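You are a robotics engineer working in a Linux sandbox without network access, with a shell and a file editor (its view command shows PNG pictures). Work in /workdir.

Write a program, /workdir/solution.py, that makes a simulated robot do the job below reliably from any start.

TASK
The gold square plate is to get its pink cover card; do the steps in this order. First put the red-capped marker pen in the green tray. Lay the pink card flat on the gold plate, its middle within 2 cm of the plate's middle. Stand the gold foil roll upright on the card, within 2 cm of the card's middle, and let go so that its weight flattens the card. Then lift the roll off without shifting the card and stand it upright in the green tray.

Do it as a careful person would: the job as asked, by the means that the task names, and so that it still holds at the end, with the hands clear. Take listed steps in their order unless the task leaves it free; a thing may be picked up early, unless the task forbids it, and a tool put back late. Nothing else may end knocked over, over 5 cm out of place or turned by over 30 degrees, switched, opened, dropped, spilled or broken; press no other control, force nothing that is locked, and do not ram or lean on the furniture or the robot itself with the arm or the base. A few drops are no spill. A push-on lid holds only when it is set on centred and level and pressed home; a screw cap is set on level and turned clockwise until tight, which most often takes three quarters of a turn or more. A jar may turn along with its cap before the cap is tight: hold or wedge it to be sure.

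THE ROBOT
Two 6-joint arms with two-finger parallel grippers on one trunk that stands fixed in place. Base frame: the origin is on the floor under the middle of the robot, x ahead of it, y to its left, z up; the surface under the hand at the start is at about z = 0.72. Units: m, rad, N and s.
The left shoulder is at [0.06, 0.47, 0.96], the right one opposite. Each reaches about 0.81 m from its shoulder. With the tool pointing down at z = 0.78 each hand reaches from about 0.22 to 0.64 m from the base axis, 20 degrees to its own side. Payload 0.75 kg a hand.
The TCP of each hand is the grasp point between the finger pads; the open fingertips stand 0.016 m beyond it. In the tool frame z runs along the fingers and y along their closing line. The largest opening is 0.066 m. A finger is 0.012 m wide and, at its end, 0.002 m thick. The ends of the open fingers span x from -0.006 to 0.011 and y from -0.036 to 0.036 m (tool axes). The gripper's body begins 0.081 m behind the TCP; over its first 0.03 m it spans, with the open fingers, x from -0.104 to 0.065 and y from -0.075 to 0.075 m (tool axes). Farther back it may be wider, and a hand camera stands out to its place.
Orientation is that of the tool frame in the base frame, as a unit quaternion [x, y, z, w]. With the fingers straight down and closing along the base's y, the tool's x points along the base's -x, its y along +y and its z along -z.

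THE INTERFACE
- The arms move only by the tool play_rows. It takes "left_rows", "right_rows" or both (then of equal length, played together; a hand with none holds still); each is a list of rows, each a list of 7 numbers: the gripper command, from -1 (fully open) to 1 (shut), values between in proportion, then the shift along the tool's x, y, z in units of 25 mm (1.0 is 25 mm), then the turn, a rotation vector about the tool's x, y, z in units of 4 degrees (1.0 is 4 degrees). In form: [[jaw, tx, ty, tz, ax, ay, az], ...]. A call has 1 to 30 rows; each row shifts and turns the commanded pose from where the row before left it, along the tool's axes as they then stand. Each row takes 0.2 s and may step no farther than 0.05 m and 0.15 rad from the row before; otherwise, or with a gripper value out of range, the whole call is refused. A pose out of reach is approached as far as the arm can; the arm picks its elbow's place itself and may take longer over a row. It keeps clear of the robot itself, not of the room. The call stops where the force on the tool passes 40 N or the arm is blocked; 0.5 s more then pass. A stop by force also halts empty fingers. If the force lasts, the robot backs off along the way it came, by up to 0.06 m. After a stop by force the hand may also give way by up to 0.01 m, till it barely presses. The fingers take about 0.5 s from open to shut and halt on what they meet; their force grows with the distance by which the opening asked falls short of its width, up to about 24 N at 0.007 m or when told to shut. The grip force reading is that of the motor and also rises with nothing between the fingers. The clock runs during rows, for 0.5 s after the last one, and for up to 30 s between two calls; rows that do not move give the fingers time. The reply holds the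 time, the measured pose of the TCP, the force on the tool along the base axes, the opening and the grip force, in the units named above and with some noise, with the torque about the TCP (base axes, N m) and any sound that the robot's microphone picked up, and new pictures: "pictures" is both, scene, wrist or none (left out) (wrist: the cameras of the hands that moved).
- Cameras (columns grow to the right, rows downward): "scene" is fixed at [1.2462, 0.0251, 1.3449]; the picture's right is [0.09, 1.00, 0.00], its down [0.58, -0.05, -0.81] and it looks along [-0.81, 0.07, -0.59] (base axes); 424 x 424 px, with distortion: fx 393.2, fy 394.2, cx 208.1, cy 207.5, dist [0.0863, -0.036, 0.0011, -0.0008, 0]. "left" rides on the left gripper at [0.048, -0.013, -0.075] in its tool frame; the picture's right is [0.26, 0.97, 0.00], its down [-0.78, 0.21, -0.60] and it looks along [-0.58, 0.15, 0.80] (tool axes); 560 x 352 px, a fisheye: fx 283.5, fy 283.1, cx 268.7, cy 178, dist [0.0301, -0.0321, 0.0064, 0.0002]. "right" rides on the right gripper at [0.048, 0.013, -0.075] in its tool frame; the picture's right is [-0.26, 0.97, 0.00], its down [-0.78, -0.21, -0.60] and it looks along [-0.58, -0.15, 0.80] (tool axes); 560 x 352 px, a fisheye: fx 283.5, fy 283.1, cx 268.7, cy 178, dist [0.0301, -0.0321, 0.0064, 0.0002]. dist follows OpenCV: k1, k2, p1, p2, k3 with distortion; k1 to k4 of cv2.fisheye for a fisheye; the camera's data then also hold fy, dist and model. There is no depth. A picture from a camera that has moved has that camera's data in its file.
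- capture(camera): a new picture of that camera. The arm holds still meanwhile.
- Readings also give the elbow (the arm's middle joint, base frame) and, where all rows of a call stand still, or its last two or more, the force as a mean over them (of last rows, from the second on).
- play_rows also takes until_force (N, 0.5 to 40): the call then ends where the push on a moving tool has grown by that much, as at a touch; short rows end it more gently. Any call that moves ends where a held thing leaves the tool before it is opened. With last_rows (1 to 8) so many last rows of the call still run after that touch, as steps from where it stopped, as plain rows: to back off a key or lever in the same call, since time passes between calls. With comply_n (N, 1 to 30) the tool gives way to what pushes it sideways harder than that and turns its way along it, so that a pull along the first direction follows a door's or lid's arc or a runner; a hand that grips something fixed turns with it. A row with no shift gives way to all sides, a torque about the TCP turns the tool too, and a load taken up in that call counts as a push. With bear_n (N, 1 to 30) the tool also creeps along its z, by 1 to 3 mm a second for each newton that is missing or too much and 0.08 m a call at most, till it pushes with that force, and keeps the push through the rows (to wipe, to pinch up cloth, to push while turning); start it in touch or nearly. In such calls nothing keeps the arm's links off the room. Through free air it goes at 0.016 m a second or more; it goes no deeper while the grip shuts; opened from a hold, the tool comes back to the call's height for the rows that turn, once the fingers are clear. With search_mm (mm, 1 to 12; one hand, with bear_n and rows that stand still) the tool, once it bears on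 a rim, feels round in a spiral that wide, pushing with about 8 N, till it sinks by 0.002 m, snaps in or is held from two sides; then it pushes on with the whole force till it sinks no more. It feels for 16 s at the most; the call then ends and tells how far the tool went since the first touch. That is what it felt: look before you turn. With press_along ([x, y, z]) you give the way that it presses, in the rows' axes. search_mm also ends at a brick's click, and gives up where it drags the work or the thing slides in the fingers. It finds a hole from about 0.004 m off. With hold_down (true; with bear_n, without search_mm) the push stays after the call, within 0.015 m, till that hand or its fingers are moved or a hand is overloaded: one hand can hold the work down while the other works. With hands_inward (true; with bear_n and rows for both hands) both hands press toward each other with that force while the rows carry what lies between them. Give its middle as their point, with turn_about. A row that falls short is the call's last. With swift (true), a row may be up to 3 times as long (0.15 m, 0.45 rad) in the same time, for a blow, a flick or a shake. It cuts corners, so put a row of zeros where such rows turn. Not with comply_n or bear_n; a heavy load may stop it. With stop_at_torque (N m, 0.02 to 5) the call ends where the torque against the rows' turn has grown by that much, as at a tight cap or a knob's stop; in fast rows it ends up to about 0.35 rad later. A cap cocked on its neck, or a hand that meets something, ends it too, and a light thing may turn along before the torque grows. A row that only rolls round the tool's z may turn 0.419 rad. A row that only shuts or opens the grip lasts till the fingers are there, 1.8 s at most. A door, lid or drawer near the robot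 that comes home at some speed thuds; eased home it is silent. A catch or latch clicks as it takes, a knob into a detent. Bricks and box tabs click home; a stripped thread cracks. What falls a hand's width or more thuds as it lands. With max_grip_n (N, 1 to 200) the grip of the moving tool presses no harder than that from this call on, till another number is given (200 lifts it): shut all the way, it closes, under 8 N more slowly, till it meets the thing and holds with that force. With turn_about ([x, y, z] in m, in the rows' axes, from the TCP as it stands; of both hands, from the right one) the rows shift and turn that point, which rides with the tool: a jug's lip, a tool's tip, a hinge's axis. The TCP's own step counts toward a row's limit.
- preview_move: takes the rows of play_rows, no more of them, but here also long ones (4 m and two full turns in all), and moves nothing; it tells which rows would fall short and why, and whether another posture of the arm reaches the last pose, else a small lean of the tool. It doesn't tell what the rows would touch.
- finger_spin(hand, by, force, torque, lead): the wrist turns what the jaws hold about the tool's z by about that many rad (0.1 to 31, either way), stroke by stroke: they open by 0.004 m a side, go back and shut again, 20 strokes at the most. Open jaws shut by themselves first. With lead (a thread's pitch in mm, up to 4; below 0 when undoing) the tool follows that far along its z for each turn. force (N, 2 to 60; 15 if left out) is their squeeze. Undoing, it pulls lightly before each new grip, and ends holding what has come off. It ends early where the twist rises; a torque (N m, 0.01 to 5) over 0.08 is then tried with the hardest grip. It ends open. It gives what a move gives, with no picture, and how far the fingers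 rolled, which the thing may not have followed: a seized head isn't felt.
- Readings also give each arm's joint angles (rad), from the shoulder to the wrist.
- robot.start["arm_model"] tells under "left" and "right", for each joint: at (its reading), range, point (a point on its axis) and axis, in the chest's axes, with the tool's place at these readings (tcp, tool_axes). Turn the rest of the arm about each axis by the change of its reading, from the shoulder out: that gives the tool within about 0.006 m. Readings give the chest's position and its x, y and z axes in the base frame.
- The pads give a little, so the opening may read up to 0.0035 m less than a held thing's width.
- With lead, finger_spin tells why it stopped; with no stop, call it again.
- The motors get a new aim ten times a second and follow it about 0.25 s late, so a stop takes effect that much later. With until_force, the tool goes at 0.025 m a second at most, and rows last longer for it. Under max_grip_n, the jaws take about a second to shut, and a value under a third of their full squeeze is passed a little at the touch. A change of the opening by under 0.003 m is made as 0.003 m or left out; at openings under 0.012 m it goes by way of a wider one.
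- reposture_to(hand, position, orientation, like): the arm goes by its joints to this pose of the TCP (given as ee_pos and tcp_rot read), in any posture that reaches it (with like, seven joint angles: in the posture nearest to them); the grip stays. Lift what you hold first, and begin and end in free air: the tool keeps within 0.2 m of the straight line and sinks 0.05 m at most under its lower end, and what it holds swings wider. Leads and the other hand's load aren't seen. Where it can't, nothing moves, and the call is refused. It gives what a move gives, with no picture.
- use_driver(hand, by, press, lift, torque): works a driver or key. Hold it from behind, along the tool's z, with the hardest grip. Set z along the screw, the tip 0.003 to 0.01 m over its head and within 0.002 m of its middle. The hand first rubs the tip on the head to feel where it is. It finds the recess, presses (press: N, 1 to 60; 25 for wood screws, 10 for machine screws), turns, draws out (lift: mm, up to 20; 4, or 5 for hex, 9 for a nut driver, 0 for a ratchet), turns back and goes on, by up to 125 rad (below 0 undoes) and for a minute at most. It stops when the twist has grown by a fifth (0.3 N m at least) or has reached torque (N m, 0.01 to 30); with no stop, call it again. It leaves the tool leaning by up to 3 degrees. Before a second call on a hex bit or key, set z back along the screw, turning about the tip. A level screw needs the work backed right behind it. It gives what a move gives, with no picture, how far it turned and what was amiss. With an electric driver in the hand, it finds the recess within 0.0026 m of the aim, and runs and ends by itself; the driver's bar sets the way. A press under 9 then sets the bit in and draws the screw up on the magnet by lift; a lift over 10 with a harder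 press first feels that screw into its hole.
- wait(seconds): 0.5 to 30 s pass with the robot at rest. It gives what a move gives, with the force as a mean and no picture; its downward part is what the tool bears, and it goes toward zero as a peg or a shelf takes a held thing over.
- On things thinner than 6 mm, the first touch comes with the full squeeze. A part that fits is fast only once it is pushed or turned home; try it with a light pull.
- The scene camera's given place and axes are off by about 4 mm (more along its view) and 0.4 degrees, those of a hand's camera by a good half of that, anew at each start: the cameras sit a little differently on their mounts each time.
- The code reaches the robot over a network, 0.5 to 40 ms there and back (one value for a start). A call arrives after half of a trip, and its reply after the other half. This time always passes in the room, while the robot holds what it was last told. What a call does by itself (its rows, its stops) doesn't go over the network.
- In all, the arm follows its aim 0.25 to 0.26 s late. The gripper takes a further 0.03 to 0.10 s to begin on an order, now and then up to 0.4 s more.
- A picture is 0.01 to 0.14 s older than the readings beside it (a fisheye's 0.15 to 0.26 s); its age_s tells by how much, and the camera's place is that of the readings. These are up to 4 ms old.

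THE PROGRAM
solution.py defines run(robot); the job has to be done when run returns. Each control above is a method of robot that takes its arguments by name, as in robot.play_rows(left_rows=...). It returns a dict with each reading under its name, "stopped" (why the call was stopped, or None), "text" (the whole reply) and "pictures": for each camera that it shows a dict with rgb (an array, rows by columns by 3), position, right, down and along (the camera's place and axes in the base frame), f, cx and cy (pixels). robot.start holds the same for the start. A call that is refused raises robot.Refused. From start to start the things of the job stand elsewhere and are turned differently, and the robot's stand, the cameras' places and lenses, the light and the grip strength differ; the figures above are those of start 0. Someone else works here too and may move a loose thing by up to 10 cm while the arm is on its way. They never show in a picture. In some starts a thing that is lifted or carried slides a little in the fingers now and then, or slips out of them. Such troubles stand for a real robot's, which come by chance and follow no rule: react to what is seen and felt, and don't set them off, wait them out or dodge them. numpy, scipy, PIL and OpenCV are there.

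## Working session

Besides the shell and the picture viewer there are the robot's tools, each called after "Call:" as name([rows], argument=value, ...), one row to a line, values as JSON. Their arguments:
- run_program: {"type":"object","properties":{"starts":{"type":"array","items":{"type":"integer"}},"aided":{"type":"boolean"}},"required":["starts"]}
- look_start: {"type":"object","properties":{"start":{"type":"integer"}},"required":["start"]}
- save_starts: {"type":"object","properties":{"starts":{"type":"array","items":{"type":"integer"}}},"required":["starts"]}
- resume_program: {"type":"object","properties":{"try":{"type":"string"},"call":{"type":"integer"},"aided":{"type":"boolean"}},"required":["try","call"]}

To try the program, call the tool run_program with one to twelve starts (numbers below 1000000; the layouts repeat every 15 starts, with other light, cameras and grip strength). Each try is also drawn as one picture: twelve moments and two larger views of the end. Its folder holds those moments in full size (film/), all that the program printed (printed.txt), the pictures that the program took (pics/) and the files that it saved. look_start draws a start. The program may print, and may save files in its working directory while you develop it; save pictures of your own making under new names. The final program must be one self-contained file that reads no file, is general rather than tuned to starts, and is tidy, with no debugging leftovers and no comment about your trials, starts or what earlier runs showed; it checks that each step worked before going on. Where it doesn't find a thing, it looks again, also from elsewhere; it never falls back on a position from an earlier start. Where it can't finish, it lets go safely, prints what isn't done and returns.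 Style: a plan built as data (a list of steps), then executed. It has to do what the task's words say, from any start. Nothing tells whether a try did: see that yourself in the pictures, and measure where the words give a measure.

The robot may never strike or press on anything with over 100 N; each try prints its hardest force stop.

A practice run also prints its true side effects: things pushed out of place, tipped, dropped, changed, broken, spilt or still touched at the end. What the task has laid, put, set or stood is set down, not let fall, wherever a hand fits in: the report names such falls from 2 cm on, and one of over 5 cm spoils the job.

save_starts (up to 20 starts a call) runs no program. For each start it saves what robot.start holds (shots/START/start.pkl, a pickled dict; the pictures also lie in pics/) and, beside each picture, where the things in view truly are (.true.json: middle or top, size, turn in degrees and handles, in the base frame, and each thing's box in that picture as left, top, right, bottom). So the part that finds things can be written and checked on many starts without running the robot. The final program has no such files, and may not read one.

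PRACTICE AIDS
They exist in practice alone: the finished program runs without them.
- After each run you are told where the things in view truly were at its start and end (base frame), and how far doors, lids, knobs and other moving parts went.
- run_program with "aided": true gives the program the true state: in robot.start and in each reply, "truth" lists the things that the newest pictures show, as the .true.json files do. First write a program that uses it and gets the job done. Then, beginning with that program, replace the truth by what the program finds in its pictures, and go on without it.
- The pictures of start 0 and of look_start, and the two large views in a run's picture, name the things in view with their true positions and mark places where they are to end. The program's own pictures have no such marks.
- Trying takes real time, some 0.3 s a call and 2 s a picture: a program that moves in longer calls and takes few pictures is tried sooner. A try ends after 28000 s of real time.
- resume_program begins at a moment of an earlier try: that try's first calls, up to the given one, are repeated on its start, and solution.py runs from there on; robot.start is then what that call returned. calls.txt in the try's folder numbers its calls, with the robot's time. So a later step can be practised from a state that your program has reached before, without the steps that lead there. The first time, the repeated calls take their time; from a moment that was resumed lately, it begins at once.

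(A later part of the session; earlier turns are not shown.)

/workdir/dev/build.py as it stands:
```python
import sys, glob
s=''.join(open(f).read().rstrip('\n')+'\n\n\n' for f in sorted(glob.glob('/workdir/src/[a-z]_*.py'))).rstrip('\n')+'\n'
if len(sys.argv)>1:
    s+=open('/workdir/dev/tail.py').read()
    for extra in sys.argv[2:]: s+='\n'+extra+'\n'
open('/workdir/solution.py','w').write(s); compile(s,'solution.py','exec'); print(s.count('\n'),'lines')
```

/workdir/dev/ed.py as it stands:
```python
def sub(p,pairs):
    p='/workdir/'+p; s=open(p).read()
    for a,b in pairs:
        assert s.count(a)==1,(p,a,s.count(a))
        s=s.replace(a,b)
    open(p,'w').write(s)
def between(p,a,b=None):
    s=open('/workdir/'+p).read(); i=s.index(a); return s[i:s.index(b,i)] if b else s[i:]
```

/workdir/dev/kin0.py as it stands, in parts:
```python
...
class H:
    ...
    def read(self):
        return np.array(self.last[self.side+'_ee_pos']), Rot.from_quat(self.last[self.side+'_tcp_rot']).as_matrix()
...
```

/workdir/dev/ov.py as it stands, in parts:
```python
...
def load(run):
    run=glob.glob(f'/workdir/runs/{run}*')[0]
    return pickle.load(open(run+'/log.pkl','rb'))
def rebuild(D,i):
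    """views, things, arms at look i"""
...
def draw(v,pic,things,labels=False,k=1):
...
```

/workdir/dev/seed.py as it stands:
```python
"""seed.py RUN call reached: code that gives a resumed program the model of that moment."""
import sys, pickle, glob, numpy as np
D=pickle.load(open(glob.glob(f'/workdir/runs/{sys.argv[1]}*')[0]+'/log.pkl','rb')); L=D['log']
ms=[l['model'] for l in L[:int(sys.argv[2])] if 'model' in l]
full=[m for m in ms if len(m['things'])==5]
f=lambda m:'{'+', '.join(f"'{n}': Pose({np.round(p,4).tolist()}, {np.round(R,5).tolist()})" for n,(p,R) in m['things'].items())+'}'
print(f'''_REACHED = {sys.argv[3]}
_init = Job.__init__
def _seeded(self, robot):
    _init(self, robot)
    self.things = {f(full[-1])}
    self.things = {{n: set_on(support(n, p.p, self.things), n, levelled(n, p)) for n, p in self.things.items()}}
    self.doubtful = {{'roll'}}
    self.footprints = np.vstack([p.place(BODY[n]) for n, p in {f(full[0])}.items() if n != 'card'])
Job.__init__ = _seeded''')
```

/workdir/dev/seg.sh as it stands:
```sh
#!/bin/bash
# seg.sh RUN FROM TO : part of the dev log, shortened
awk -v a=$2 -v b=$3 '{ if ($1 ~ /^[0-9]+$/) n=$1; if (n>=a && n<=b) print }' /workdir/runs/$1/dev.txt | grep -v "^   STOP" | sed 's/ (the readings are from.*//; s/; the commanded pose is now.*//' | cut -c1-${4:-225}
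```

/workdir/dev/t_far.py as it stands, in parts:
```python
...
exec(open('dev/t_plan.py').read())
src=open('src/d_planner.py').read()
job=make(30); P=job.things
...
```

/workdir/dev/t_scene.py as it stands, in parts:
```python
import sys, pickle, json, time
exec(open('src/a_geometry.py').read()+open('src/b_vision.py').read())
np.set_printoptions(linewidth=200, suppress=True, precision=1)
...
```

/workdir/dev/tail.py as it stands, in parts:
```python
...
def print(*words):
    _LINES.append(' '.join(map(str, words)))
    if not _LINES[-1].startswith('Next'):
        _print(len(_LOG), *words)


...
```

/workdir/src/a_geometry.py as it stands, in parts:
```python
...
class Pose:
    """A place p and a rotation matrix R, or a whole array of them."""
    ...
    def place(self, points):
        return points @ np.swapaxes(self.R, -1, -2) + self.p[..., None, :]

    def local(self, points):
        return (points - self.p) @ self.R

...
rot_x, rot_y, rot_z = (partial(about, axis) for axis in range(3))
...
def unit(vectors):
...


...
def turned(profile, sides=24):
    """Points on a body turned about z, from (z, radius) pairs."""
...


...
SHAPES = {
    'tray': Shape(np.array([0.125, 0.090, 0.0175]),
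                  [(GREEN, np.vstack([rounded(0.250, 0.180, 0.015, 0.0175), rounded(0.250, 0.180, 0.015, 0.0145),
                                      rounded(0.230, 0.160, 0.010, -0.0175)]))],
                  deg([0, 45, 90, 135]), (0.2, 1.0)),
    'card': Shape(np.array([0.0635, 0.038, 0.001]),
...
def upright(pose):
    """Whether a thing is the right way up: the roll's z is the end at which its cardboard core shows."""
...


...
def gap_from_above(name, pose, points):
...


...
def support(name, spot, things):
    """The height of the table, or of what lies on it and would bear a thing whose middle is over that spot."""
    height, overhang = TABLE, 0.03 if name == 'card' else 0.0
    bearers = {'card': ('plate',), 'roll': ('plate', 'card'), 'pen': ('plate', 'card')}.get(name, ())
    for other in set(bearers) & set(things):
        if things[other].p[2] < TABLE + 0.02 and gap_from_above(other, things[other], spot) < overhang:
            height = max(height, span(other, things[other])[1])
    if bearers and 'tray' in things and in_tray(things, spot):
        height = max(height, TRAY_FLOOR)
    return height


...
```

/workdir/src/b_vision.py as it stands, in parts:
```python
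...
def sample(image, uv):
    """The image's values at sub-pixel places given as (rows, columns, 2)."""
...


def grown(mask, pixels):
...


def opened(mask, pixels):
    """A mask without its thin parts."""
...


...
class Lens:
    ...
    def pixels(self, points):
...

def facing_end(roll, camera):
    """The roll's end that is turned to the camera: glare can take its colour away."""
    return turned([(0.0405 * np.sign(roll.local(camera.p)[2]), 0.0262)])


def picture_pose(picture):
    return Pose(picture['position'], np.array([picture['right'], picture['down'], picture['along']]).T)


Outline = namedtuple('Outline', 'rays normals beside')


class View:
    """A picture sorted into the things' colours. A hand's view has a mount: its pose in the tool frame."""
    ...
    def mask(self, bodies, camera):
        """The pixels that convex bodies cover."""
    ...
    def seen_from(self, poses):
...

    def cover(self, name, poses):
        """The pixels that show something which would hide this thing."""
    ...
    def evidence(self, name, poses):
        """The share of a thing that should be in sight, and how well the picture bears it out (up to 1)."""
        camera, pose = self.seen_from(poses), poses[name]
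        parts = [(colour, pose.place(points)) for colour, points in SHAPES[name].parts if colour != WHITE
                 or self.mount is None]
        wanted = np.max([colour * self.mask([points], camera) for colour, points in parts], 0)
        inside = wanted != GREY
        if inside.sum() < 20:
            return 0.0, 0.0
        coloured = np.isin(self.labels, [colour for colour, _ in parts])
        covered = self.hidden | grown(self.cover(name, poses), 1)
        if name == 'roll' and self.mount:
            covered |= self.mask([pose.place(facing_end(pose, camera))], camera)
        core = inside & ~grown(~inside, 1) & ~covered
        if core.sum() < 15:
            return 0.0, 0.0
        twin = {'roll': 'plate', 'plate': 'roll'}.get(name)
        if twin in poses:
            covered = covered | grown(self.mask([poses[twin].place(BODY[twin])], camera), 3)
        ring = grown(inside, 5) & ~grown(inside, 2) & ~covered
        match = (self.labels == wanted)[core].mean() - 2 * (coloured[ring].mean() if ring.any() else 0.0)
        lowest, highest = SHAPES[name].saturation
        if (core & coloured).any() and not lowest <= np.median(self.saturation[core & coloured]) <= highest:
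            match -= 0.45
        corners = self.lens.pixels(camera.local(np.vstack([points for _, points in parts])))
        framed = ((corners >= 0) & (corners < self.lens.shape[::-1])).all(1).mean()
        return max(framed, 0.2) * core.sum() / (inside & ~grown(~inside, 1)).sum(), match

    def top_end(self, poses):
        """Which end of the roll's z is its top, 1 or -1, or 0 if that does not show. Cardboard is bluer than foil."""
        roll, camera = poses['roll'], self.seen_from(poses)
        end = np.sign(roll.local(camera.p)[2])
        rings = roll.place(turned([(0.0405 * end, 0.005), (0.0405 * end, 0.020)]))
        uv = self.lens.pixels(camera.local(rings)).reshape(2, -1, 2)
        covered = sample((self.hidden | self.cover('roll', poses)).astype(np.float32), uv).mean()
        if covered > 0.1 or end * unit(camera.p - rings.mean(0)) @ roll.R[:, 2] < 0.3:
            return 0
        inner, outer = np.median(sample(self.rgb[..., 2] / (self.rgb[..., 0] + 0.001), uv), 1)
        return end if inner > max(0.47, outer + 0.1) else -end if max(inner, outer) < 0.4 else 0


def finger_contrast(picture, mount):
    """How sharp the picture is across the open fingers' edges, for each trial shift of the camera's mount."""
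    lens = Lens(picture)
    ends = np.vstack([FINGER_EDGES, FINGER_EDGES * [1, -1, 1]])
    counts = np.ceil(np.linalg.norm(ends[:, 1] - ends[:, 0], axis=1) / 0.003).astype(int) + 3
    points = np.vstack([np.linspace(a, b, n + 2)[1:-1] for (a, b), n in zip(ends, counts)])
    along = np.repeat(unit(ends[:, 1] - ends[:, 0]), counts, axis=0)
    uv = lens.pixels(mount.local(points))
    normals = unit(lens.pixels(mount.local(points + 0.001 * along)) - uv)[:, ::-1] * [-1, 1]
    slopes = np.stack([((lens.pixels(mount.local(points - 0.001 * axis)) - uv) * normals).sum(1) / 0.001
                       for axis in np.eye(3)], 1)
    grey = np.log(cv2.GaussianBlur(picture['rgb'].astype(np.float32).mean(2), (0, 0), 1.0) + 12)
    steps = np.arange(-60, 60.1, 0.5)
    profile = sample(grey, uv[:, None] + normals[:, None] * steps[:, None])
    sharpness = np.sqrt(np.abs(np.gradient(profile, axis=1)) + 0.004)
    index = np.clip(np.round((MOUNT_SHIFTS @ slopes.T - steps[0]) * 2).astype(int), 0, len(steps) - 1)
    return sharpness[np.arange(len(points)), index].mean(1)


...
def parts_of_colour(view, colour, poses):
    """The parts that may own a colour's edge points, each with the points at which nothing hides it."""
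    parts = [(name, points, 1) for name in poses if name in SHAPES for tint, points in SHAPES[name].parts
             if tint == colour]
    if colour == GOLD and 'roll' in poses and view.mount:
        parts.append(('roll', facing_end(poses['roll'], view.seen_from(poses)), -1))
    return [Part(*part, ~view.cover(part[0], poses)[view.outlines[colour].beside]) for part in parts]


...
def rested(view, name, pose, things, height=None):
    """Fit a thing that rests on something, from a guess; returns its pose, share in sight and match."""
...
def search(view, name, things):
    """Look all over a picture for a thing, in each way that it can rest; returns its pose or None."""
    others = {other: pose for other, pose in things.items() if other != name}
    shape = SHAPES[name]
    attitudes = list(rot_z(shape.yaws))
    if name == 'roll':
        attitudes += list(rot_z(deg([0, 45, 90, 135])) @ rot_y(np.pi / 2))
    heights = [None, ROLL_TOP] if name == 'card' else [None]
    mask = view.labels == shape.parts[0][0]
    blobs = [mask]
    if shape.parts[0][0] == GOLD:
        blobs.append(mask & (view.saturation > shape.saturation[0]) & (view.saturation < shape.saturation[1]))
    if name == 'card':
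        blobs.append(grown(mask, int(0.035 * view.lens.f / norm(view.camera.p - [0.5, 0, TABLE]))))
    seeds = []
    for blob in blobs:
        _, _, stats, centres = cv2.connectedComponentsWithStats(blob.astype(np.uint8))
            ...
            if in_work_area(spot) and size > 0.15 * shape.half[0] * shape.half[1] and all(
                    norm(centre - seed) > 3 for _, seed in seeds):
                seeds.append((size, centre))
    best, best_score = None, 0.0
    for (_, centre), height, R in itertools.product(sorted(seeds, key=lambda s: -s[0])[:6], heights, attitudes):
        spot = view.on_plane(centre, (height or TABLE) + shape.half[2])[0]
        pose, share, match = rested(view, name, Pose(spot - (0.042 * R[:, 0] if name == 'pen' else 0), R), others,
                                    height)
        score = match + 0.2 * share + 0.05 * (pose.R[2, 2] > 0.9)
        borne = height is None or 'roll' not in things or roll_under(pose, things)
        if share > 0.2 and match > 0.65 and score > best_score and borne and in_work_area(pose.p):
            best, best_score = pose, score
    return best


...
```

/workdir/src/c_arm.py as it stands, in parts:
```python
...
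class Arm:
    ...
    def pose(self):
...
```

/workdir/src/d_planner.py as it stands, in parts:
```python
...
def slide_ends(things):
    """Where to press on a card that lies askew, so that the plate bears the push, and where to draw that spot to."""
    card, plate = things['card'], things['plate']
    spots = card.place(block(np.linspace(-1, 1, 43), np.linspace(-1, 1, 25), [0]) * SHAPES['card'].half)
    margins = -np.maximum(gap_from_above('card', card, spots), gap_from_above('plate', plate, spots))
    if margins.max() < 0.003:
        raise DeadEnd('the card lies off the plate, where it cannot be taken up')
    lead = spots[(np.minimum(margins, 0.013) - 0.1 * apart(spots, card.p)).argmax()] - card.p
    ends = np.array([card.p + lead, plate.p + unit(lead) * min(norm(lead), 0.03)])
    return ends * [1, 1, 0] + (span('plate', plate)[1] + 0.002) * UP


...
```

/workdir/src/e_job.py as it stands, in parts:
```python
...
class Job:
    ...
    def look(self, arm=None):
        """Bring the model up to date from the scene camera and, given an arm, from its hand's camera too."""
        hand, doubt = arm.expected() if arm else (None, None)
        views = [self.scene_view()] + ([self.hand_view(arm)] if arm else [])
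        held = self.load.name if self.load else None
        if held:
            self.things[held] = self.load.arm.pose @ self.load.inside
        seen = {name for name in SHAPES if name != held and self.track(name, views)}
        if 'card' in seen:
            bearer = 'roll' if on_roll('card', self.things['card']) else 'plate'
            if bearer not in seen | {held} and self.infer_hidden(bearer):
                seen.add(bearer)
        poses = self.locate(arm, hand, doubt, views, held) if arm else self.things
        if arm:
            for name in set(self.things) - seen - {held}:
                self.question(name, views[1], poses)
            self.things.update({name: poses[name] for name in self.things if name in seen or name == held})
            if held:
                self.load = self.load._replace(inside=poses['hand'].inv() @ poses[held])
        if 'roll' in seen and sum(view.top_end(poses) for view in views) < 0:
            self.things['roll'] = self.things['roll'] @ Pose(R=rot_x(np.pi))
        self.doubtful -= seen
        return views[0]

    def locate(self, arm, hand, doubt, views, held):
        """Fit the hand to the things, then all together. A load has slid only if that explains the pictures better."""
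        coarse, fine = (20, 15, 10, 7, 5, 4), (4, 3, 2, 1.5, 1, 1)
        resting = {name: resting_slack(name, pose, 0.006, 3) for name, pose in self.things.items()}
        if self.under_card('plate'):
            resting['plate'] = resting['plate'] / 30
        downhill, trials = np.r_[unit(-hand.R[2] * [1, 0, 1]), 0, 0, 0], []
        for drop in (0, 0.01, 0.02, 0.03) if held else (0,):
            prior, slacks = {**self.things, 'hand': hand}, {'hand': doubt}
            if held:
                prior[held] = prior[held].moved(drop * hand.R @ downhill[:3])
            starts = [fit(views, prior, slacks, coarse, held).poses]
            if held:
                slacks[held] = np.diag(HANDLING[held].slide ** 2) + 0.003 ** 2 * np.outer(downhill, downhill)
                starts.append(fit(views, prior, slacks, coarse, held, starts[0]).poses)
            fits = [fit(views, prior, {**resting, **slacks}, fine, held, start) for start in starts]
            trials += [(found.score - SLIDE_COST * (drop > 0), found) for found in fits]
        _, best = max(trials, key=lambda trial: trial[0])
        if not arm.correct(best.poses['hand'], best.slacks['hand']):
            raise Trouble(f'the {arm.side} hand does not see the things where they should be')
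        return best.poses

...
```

```bash
cd /workdir && dev/seg.sh 031_start200 0 69 240 | grep -v " jaw " ; cat > /tmp/d.py <<'EOF'
exec(open('/workdir/dev/ov.py').read().split("if __name__")[0])
np.set_printoptions(precision=3)
D=load('031_start200')
for i,l in enumerate(D['log'],1):
    if 'model' in l and i<50:
        views,things,arms,arm=rebuild(D,i)
        print(i,things['roll'].p,things['roll'].R[:,2],[np.round(v.evidence('roll',things),2) for v,_ in views],[v.top_end(things) for v,_ in views])
views,things,arms,arm=rebuild(D,68)
print({n:(p.p,np.degrees(p.yaw)) for n,p in things.items()})
EOF
python3 /tmp/d.py
```

```text
    1   0.0 look 0.6s tray[-7,9,1] card[-9,7,2] roll[-26,9,-19] plate[-6,7,1] pen[-7,6,1]
    2   0.0 look 0.2s tray[-7,8,1] card[-9,7,2] roll[-26,9,-19] plate[-6,7,1] pen[-7,6,1]
Next: lay the card on the plate
    5 193.7 travel 0.0s left to [428. 254. 802.] dip 34 err [-1.1  0.4 -4.5] [ 0.2  0.3 -0.2] q [0.47, 0.46, 2.42, -0.2, -0.71, 0.27] w 66.0
    7 193.7 look 0.6s tray[-7,7,1] card[-11,8,2] roll[-14,3,-19] plate[-6,7,1] pen[-7,7,1] | left off [-27.5  20.6   1.7] [-4.   2.6  5.2] loc [-2.1  0.9  0.6]
    8 196.0 move left to [428. 254. 802.] err [-0.9  0.9 -1.1] [0.3 0.1 0.2] w 66.0/0.2 play [ 3. -2. 35. 13.]
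the roll is no longer where it was
   11 205.1 travel 0.0s left to [ 310.  470. 1000.] dip 90 err [-0.1  0.5  2.2] [-0.1 -0.8  0.2] q [0.05, -0.26, 2.02, -0.03, 1.36, -0.05] w 66.0
   12 205.1 look 0.2s tray[-7,8,1] card[-8,7,2] roll[-26,8,-19] plate[-6,7,1] pen[-7,6,1]
Next: lay the card on the plate
   15 216.2 travel 0.0s left to [429. 253. 802.] dip 34 err [-0.2  0.6  0.2] [ 0.3 -0.4  0. ] q [0.48, 0.49, 2.3, -0.23, -0.62, 0.19] w 66.0
   17 216.2 look 0.6s tray[-7,7,1] card[-12,6,2] roll[-14,3,-19] plate[-17,24,0] pen[-7,6,1] | left off [-29.6  22.2   3.8] [-3.9  2.5  5.6] loc [-2.1  0.9  1.4]
   18 217.8 move left to [429. 253. 802.] err [0.8 0.4 0. ] [ 0.3 -0.3 -0. ] w 66.0/0.1 play [ 2. -1. 26. 14.]
the roll is no longer where it was
   21 226.9 travel 0.0s left to [ 310.  470. 1000.] dip 90 err [ 0.  -1.1  2.1] [-0.2 -0.5 -0.1] q [0.05, -0.23, 2.01, -0.03, 1.36, -0.05] w 66.0
   22 226.9 look 0.2s tray[-7,9,1] card[-15,7,-7] roll[-26,8,-19] plate[-9,23,1] pen[-7,7,1]
Next: lay the card on the plate
   25 238.0 travel 0.1s left to [429. 253. 802.] dip 34 err [-1.6 -2.7  1.9] [-0.3 -0.2 -0.9] q [0.48, 0.5, 2.28, -0.28, -0.62, 0.23] w 66.0
   27 238.0 look 0.7s tray[-8,10,1] card[1,-10,-7] roll[-17,5,-19] plate[-20,23,1] pen[-7,6,1] | left off [-31.4  22.6   2.2] [-3.7  2.3  5.6] loc [-2.3  1.   0.2]
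   28 239.6 move left to [429. 253. 802.] err [ 1.  -0.9 -0.1] [-0.1 -0.1 -0.1] w 66.0/0.1 play [ 0. -3. 25. 10.]
the roll is no longer where it was
   31 248.8 travel 0.1s left to [ 310.  470. 1000.] dip 90 err [0.1 0.7 0.9] [ 0.2 -0.3  0.6] q [0.05, -0.22, 2.0, -0.04, 1.37, -0.04] w 66.0
   32 248.8 look 0.2s tray[-7,9,1] card[-13,7,-7] roll[-25,8,-19] plate[-10,23,1] pen[-7,7,1]
Next: lay the card on the plate
   35 259.9 travel 0.1s left to [430. 253. 802.] dip 34 err [-2.7 -2.8 -0.4] [-0.3  0.  -0.8] q [0.47, 0.51, 2.27, -0.31, -0.61, 0.26] w 66.0
   37 259.9 look 0.6s tray[-9,10,1] card[-1,-9,-7] roll[-18,6,-19] plate[-20,23,1] pen[-7,7,1] | left off [-32.4  23.1   1.7] [-3.8  2.2  5.8] loc [-2.3  1.1 -0.2]
   38 261.5 move left to [430. 253. 802.] err [ 0.6  1.  -2.4] [ 0.3  0.4 -0.1] w 66.0/0.1 play [ 5. -2. 31. 11.]
the roll is no longer where it was
   41 271.0 travel 0.0s left to [ 310.  470. 1000.] dip 90 err [-1.2 -4.2  2.3] [-1.  -0.3 -0.7] q [0.06, -0.22, 1.99, -0.02, 1.38, -0.06] w 66.0
   42 271.0 look 0.2s tray[-7,9,1] card[-15,7,-7] roll[-24,8,-19] plate[-10,22,1] pen[-7,6,1]
Next: lay the card on the plate
   44 284.3 travel 0.1s left to [465. 254. 823.] dip 58 err [ 1.3 -2.2  2. ] [-0.6 -0.3  0.1] q [0.34, 0.5, 1.79, 0.76, 0.6, 2.33] w 66.0
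   46 284.3 look 0.6s tray[-8,15,1] card[-19,3,-7] roll[-28,10,-19] plate[-12,21,1] pen[-6,7,1] | left off [-24.   18.2  -1.4] [-2.4  2.   6.5] loc [ 2.2  0.3 -0.5]
   47 286.1 move left to [460. 255. 823.] err [ 0.5  0.6 -2.5] [0.  0.3 0.1] w 66.0/0.0 play [ 9. -5. 42.  9.]
   49 286.1 look 0.6s tray[-9,14,1] card[-18,4,-7] roll[-24,11,-19] plate[-13,22,1] pen[-6,7,1] | left off [-23.9  16.9  -1.1] [-2.5  1.8  6.3] loc [ 2.2 -0.3 -0.3]
   50 288.5 move left to [472. 240. 793.] err [ 0.7 -0.5  1. ] [-0.2  0.2  0.6] w 66.0/0.2 play [ 9. -6. 41.  7.]
   52 288.5 look 0.6s tray[-8,13,1] card[-17,1,-7] roll[-33,15,-19] plate[-11,20,1] pen[-7,7,1] | left off [-22.3  16.5   0.1] [-2.3  1.7  6.2] loc [ 2.7 -1.   0.3]
   53 291.0 move left to [473. 223. 755.] err [-0.4  0.7  0.1] [-0.  -0.1  0. ] w 66.0/0.1 play [ 9. -6. 41.  7.]
   55 291.0 look 0.6s tray[-8,13,1] card[-16,5,-7] roll[-29,20,-19] plate[-8,23,1] pen[-7,6,1] | left off [-22.1  16.4   1.2] [-1.9  1.4  6.2] loc [ 2.3 -1.9  0.6]
   56 292.8 move left to [478. 227. 755.] err [-1.3 -1.  -0.2] [ 0.2 -0.2 -0.3] w 66.0/0.1 play [ 9. -6. 41.  7.]
   58 295.9 move left to [476. 227. 779.] err [ 0.5 -0.5  4.5] [-0.2 -0.6 -0.3] w 53.9/32.6 play [15. -1. 55. 12.]
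   60 295.9 look 1.2s tray[-7,10,1] card[-14,7,-7] roll![-31,14,-18] plate[-8,22,1] pen[-8,6,1] | left off [-22.1  14.8   0.8] [-2.   1.4  6.2] loc [ 2.3 -2.5  0.4] | slid [-0.2 -1.  -1.4] [ 0.3  4.6 -1.1] tilt 13
   61 303.9 travel 0.1s left to [545. 296. 799.] dip 20 err [-57.  -21.5  18.1] [-52.7   8.4  27.4] q [0.6, 0.63, 1.53, -0.56, 0.96, 2.3] w 0.0
the left arm stopped: stopped in row 26 (left hand): the held thing left the tool
   65 315.1 travel 0.1s left to [ 310.  470. 1000.] dip 90 err [-2.  -1.8  1.9] [-0.3 -0.4  0.1] q [0.04, -0.25, 2.02, -0.04, 1.38, -0.04] w 12.1
   67 316.3 look 0.2s tray[-7,8,1] card[-16,7,-7] roll[-3,7,0] plate[-9,22,1] pen[-7,6,1]
   68 316.3 look 0.2s tray[-7,9,1] card[-14,7,-7] roll[-3,7,0] plate[-7,7,1] pen[-7,6,1]
Next: lay the card on the plate
the card lies off the plate, where it cannot be taken up
   69 316.3 look 0.2s tray[-7,8,1] card[-9,7,2] roll[-3,7,0] plate[-6,7,1] pen[-7,6,1]
Next: lay the card on the plate
the card lies off the plate, where it cannot be taken up
1 [0.491 0.209 0.748] [-0.873  0.488 -0.   ] [array([1.  , 0.99])] [np.float64(1.0)]
2 [0.491 0.209 0.748] [-0.875  0.485 -0.   ] [array([1.  , 0.99])] [np.float64(1.0)]
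7 [0.503 0.203 0.748] [ 0.873 -0.488  0.   ] [array([1.  , 0.79]), array([0.21, 0.1 ])] [0, np.float64(1.0)]
12 [0.491 0.208 0.748] [-0.879  0.478 -0.   ] [array([1.  , 0.98])] [np.float64(1.0)]
17 [0.503 0.203 0.748] [ 0.866 -0.499  0.   ] [array([1.  , 0.84]), array([0.25, 0.09])] [0, np.float64(1.0)]
22 [0.491 0.208 0.748] [-0.879  0.476 -0.   ] [array([1.  , 0.98])] [np.float64(1.0)]
27 [0.5   0.205 0.748] [ 0.871 -0.492  0.   ] [array([1.  , 0.93]), array([0.24, 0.13])] [0, np.float64(1.0)]
32 [0.492 0.208 0.748] [-0.877  0.481 -0.   ] [array([1.  , 0.98])] [np.float64(1.0)]
37 [0.499 0.206 0.748] [ 0.867 -0.499  0.   ] [array([1.  , 0.94]), array([0.24, 0.14])] [0, np.float64(1.0)]
42 [0.493 0.208 0.748] [-0.877  0.48  -0.   ] [array([1.  , 0.98])] [np.float64(1.0)]
46 [0.489 0.21  0.748] [-0.894  0.448 -0.   ] [array([1.  , 0.94]), array([0.95, 0.72])] [np.float64(1.0), 0]
49 [0.493 0.211 0.748] [-0.892  0.451 -0.   ] [array([1.  , 0.93]), array([0.73, 0.71])] [np.float64(1.0), 0]
{'tray': (array([ 0.594, -0.19 ,  0.738]), np.float64(-34.55894031901092)), 'card': (array([0.445, 0.068, 0.721]), np.float64(-1.458595643241335)), 'roll': (array([0.606, 0.259, 0.748]), np.float64(84.15882517467118)), 'plate': (array([0.484, 0.136, 0.725]), np.float64(30.835478748801155)), 'pen': (array([ 0.595, -0.201,  0.733]), np.float64(-168.8250308032948))}
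```

```bash
cd /workdir && cat > /tmp/e5.py <<'EOF'
exec(open('/workdir/dev/ed.py').read())
sub('src/a_geometry.py',[("TABLE, 0.03 if name == 'card'","TABLE, 0.036 if name == 'card'")])
sub('src/b_vision.py',[
(between('src/b_vision.py','def facing_end','def picture_pose'),'''def near_end(roll, camera):
    """Which end of the roll is turned to the camera: 1 for its top, -1 for its foot."""
    return np.sign(roll.local(camera.p)[2])


def end_ring(roll, camera, radius=0.0262):
    """A ring on that end of the roll; within the widest, glare can take the foil's colour away."""
    return turned([(0.0405 * near_end(roll, camera), radius)])


'''),
("pose.place(facing_end(pose, camera))","pose.place(end_ring(pose, camera))"),
("('roll', facing_end(poses['roll']","('roll', end_ring(poses['roll']"),
(between('src/b_vision.py','    def top_end','\n\ndef finger_contrast'),'''    def shows_core(self, poses):
        """1 if the roll's near end shows its cardboard core, which is bluer than foil; -1 if it is plain; else 0."""
        roll, camera = poses['roll'], self.seen_from(poses)
        rings = roll.place(np.vstack([end_ring(roll, camera, radius) for radius in (0.005, 0.020)]))
        uv = self.lens.pixels(camera.local(rings)).reshape(2, -1, 2)
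        covered = sample((self.hidden | self.cover('roll', poses)).astype(np.float32), uv).mean()
        if covered > 0.1 or near_end(roll, camera) * unit(camera.p - rings.mean(0)) @ roll.R[:, 2] < 0.3:
            return 0
        inner, outer = np.median(sample(self.rgb[..., 2] / (self.rgb[..., 0] + 0.001), uv), 1)
        return int(inner > max(0.47, outer + 0.1)) - int(max(inner, outer) < 0.4)
'''),
('''        score = match + 0.2 * share + 0.05 * (pose.R[2, 2] > 0.9)
''','''        cored = name == 'roll' and view.shows_core({**others, name: pose}) > 0
        score = match + 0.2 * share + 0.05 * upright(pose) + 0.25 * cored
'''),
])
sub('src/d_planner.py',[
('''    margins = -np.maximum(gap_from_above('card', card, spots), gap_from_above('plate', plate, spots))
''','''    margins = np.minimum(*((SHAPES[name].half - np.abs(things[name].local(spots)))[:, :2].min(1)
                           for name in ('card', 'plate')))
''')])
sub('src/e_job.py',[
('''        if 'roll' in seen and sum(view.top_end(poses) for view in views) < 0:
            self.things['roll'] = self.things['roll'] @ Pose(R=rot_x(np.pi))
''','''        if 'roll' in seen:
            self.tell_ends(views, poses)
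'''),
('''    def locate(self, arm''','''    def tell_ends(self, views, poses):
        """The roll's outline is the same either way round: turn it over in the model if its core says so."""
        if sum(view.shows_core(poses) * near_end(poses['roll'], view.seen_from(poses)) for view in views) < 0:
            self.things['roll'] = self.things['roll'] @ Pose(R=rot_x(np.pi))

    def locate(self, arm'''),
])
EOF
python3 /tmp/e5.py && awk 'length>120{print FILENAME":"FNR": "length}' src/*.py; cat > /tmp/d.py <<'EOF'
exec(open('/workdir/dev/ov.py').read().split("if __name__")[0])
np.set_printoptions(precision=3)
for run in sorted(glob.glob('/workdir/runs/030*')):
    run=os.path.basename(run); D=load(run); tr=None; done=set()
    for i,l in enumerate(D['log'],1):
        for t in l['reply'].get('truth') or []:
            if t['name']=='foil roll': tr=t
        if 'model' in l and l['kw']['camera']=='scene' and l['model']['things']['card'][0][2]<0.76 and tuple(tr['centre']) not in done:
            done.add(tuple(tr['centre']))
            views,things,arms,arm=rebuild(D,i); v=views[0][0]; p=search(v,'roll',things)
            if p is None: print(run,i,'NOT FOUND',tr); continue
            if tr['tilt']>3 or not upright(p): print(run,i,'tilt',tr['tilt'],'found',((p.p-tr['centre'])*1e3).round(),p.R[:,2],v.shows_core({**things,'roll':p}),np.round(v.evidence('roll',{**things,'roll':p}),2))
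EOF
python3 /tmp/d.py
```

```text
030_start200 122 tilt 16 found [-5. 12. -5.] [0. 0. 1.] 1 [1.   0.82]
030_start201 106 tilt 90 found [ -0. -11.   0.] [ 0.583 -0.812  0.   ] -1 [1. 1.]
030_start203 165 NOT FOUND {'name': 'foil roll', 'centre': [0.519, -0.059, 0.765], 'size': [0.056, 0.056, 0.083], 'yaw': -116.0, 'tilt': 0, 'foot_top_z': [0.724, 0.807]}
030_start207 99 tilt 90 found [ 3.  1. -0.] [ 0.32   0.948 -0.   ] 1 [1.   0.99]
030_start208 139 tilt 90 found [-8.  9. -0.] [-0.985  0.173  0.   ] 0 [1.   0.99]
030_start208 179 tilt 90 found [-7.  6.  0.] [0.51 0.86 0.  ] -1 [1.   0.99]
030_start210 101 tilt 11 found [-11.  -1.  -4.] [-0.  0.  1.] 1 [1.   0.81]
```

```bash
cd /workdir && cat > /tmp/d2.py <<'EOF'
exec(open('/workdir/dev/ov.py').read().split("if __name__")[0])
D=load('030_start203'); views,things,arms,arm=rebuild(D,165); v,pic=views[0]
things['roll']=Pose(*D['log'][-1]['model']['things']['roll']) if 'model' in D['log'][-1] else Pose(*[l for l in D['log'] if 'model' in l][-1]['model']['things']['roll'])
print(v.evidence('roll',things), rested(v,'roll',things['roll'],things)[1:])
u,w=(v.lens.pixels(v.camera.local(things['roll'].p[None]))[0]*5).astype(int)
Image.fromarray(np.hstack([draw(v,pic,things,l,5)[w-220:w+220,u-220:u+220] for l in (0,1)])).save('/workdir/pics/ov.png')
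EOF
python3 /tmp/d2.py; dev/seg.sh 030_start203 160 171 150 | grep look; python3 dev/build.py dev "$(python3 dev/seed.py 030_start200 121 2)"
```

```text
(np.float64(1.0), np.float64(0.34428062957157785)) (np.float64(1.0), np.float64(0.3411449772225614))
  165 239.2 look 1.1s tray[-6,0,1] card[-9,2,0] roll![-17,26,0] plate[-7,1,1] pen[-6,0,0]
  166 239.2 look 0.9s tray[-6,0,1] card[-9,2,0] roll![-17,26,0] plate[-7,1,1] pen[-6,0,0]
  169 243.8 look 0.6s tray[-7,1,1] card[-7,2,0] roll[-9,-1,0] plate[-8,1,1] pen[-7,0,0] | left off [-12.1   1.1   0.2] [-3.8  1.6 -2.3] loc [-0.1  0.2
1745 lines
```

View /workdir/pics/ov.png

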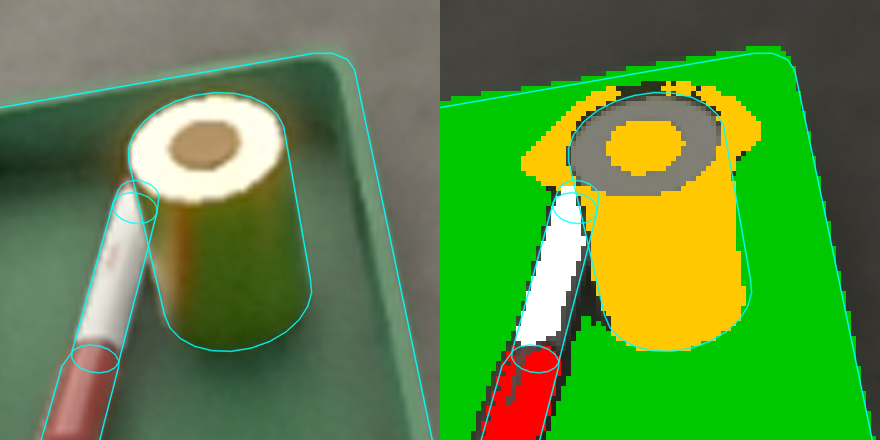

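Call:
resume_program(try="030_start200", call=121, aided=true)

```text
start 200: the program ran to its end; ended at 399 s after 148 calls; force stops 0; side effects: none; picture: runs/032_start200/film.png
truly, at the start (base frame, m): marker pen middle [0.506, 0.268, 0.729], turned -133.0 degrees; tray middle [0.601, -0.199, 0.737], turned -35.0 degrees; lot card middle [0.596, 0.418, 0.804], turned 143.0 degrees; blanking plate middle [0.491, 0.129, 0.724], turned 31.0 degrees; foil roll middle [0.596, 0.418, 0.761], turned 143.0 degrees
truly, at the end (base frame, m): marker pen middle [0.602, -0.207, 0.732], turned -168.0 degrees; tray middle [0.601, -0.199, 0.737], turned -35.0 degrees; lot card middle [0.487, 0.127, 0.73], turned -179.0 degrees; blanking plate middle [0.492, 0.13, 0.724], turned 31.0 degrees; foil roll middle [0.57, -0.151, 0.765], turned 56.0 degrees
109 the roll is no longer where it was
146 The job is done.
```

```bash
cd /workdir && cat > /tmp/e6.py <<'EOF'
exec(open('/workdir/dev/ed.py').read())
sub('src/b_vision.py',[
('''        if name == 'roll' and self.mount:
            covered |= self.mask([pose.place(end_ring(pose, camera))], camera)
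''','''        if name == 'roll':
            end = self.mask([pose.place(end_ring(pose, camera))], camera)
            covered |= end if self.mount else grown(opened(end & (self.rgb.min(2) > GLARE), 1), 5)
'''),
('''Outline = namedtuple('Outline', 'rays normals beside')
''','''Outline = namedtuple('Outline', 'rays normals beside')
# Colours are measured against the table's; foil that is this much brighter in all of them shows only the lamp.
GLARE = 1.6
''')])
EOF
python3 /tmp/e6.py; python3 /tmp/d2.py; python3 /tmp/d.py; dev/seg.sh 032_start200 30 52 170 | grep -v jaw; dev/seg.sh 032_start200 100 113 130 | grep look
```

```text
(np.float64(0.5404829545454546), np.float64(0.8210533792662571)) (np.float64(0.5412778176597272), np.float64(0.8502882207370744))
030_start200 122 tilt 16 found [-5. 12. -5.] [0. 0. 1.] 1 [1.   0.82]
030_start201 106 tilt 90 found [ -0. -11.   0.] [ 0.583 -0.812  0.   ] -1 [1. 1.]
030_start207 99 tilt 90 found [ 3.  1. -0.] [ 0.32   0.948 -0.   ] 1 [1.   0.99]
030_start208 139 tilt 90 found [-8.  9. -0.] [-0.985  0.173  0.   ] 0 [1.   0.99]
030_start208 179 tilt 90 found [-7.  6.  0.] [0.51 0.86 0.  ] -1 [1.   0.99]
030_start210 101 tilt 11 found [-11.  -1.  -4.] [-0.  0.  1.] 1 [1.   0.81]
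   31 220.3 move left to [585. 384. 848.] err [ 0.3  1.4 -1.9] [-0.3  0.3  0.3] w 65.7/0.1 play [-7. -2. 34. 15.]
   33 220.3 look 0.6s tray[-7,9,1] card[-10,8,2] roll[-8,7,0] plate[-7,8,1] pen[-5,6,1] | left off [-8.8  7.3  4.2] [-1.3 -0.8  4. ] loc [-0.1  0.3  2.5]
   34 225.7 travel 0.0s left to [ 310.  470. 1000.] dip 90 err [-3.2 -2.6  5.7] [-0.4 -1.1 -0.4] q [0.04, -0.32, 2.09, -0.01, 1.37, -0.04] w 65.7
   35 225.7 look 0.2s tray[-7,9,1] card[-9,8,2] roll[-5,5,1] plate[-7,8,1] pen[-7,6,1]
Next: lay the card on the plate
   36 231.3 travel 0.0s left to [476.  92. 828.] dip 75 err [-0.5  2.3 -5.4] [ 0.5  0.5 -0.4] q [0.73, 0.77, 1.23, 0.01, 0.92, -0.14] w 65.7
   38 231.3 look 0.5s tray[-6,9,1] card[-5,9,2] roll[-5,5,1] plate[-8,8,1] pen[-8,6,1] | left off [-10.    5.7   3.7] [-2.   0.7  4.2] loc [-0.5 -0.1  1.3]
   40 235.8 move left to [474.  93. 763.] err [ 1.5  1.5 -0.3] [ 0.7 -0.1 -0.1] w 0.0/25.8 play [-2. -5. 28. 13.]
   42 247.1 move left to [502. 160. 828.] err [-0.1  2.1 -5.6] [0.4 0.1 0. ] w 0.0/25.8 play [-2. -5. 28. 13.]
   44 247.1 look 0.4s tray[-7,10,1] card[-8,7,0] roll[-5,5,1] plate[-8,7,1] pen[-7,6,1] | left off [-9.   5.9  2. ] [-2.1  0.4  4.2] loc [-0.  -0.2 -0.1]
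   45 252.3 travel 0.0s left to [ 310.  470. 1000.] dip 90 err [-1.5 -1.3  2.8] [-0.7 -1.  -0.3] q [0.03, -0.31, 2.09, -0.01, 1.36, -0.04] w 0.0
   47 253.6 look 0.2s tray[-7,8,1] card[-7,8,0] roll[-5,5,1] plate[-8,7,1] pen[-7,6,1]
Next: stand the roll on the card
   48 259.1 travel 0.0s left to [573. 405. 860.] dip 70 err [ 1.3 -1.6  1.2] [-0.4 -0.4  0.3] q [0.07, 0.55, 1.5, 0.26, 0.84, -0.86] w 66.0
   50 259.1 look 0.6s tray[-7,9,1] card[-7,5,0] roll[-7,7,0] plate[-8,7,1] pen[-7,6,1] | left off [-9.1  9.   6.6] [-1.3 -0.3  3.7] loc [-0.3  0.5  3.1]
   52 259.1 look 0.6s tray[-7,9,1] card[-8,6,0] roll[-7,7,0] plate[-8,7,1] pen[-7,6,1] | left off [-8.2  9.   7.2] [-1.2 -0.4  3.6] loc [0.2 0.5 3.5]
  100 325.7 look 0.7s tray[-6,9,1] card[-7,8,0] roll[-9,9,0] plate[-7,7,1] pen[-7,6,1] | left off [-8.5  8.1  8.2] [-1.   1.3  3.9
  102 332.3 look 0.2s tray[-7,8,1] card[-7,8,0] roll[-7,8,1] plate[-7,7,1] pen[-7,6,1]
  105 338.8 look 0.6s tray[-7,7,1] card[-7,9,0] roll[-7,8,0] plate[-7,7,1] pen[-6,5,1] | right off [-7.2  9.4  7.2] [ 3.4  4.4 -3.
  108 340.9 look 0.6s tray[-8,6,1] card[-8,8,0] roll[-3,18,0] plate[-7,7,1] pen[-5,6,1] | right off [-8.6  9.5  4. ] [ 3.5  3.6 -3
  111 348.2 look 0.2s tray[-7,9,1] card[-7,8,0] roll[-7,8,1] plate[-7,7,1] pen[-7,6,1]
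```

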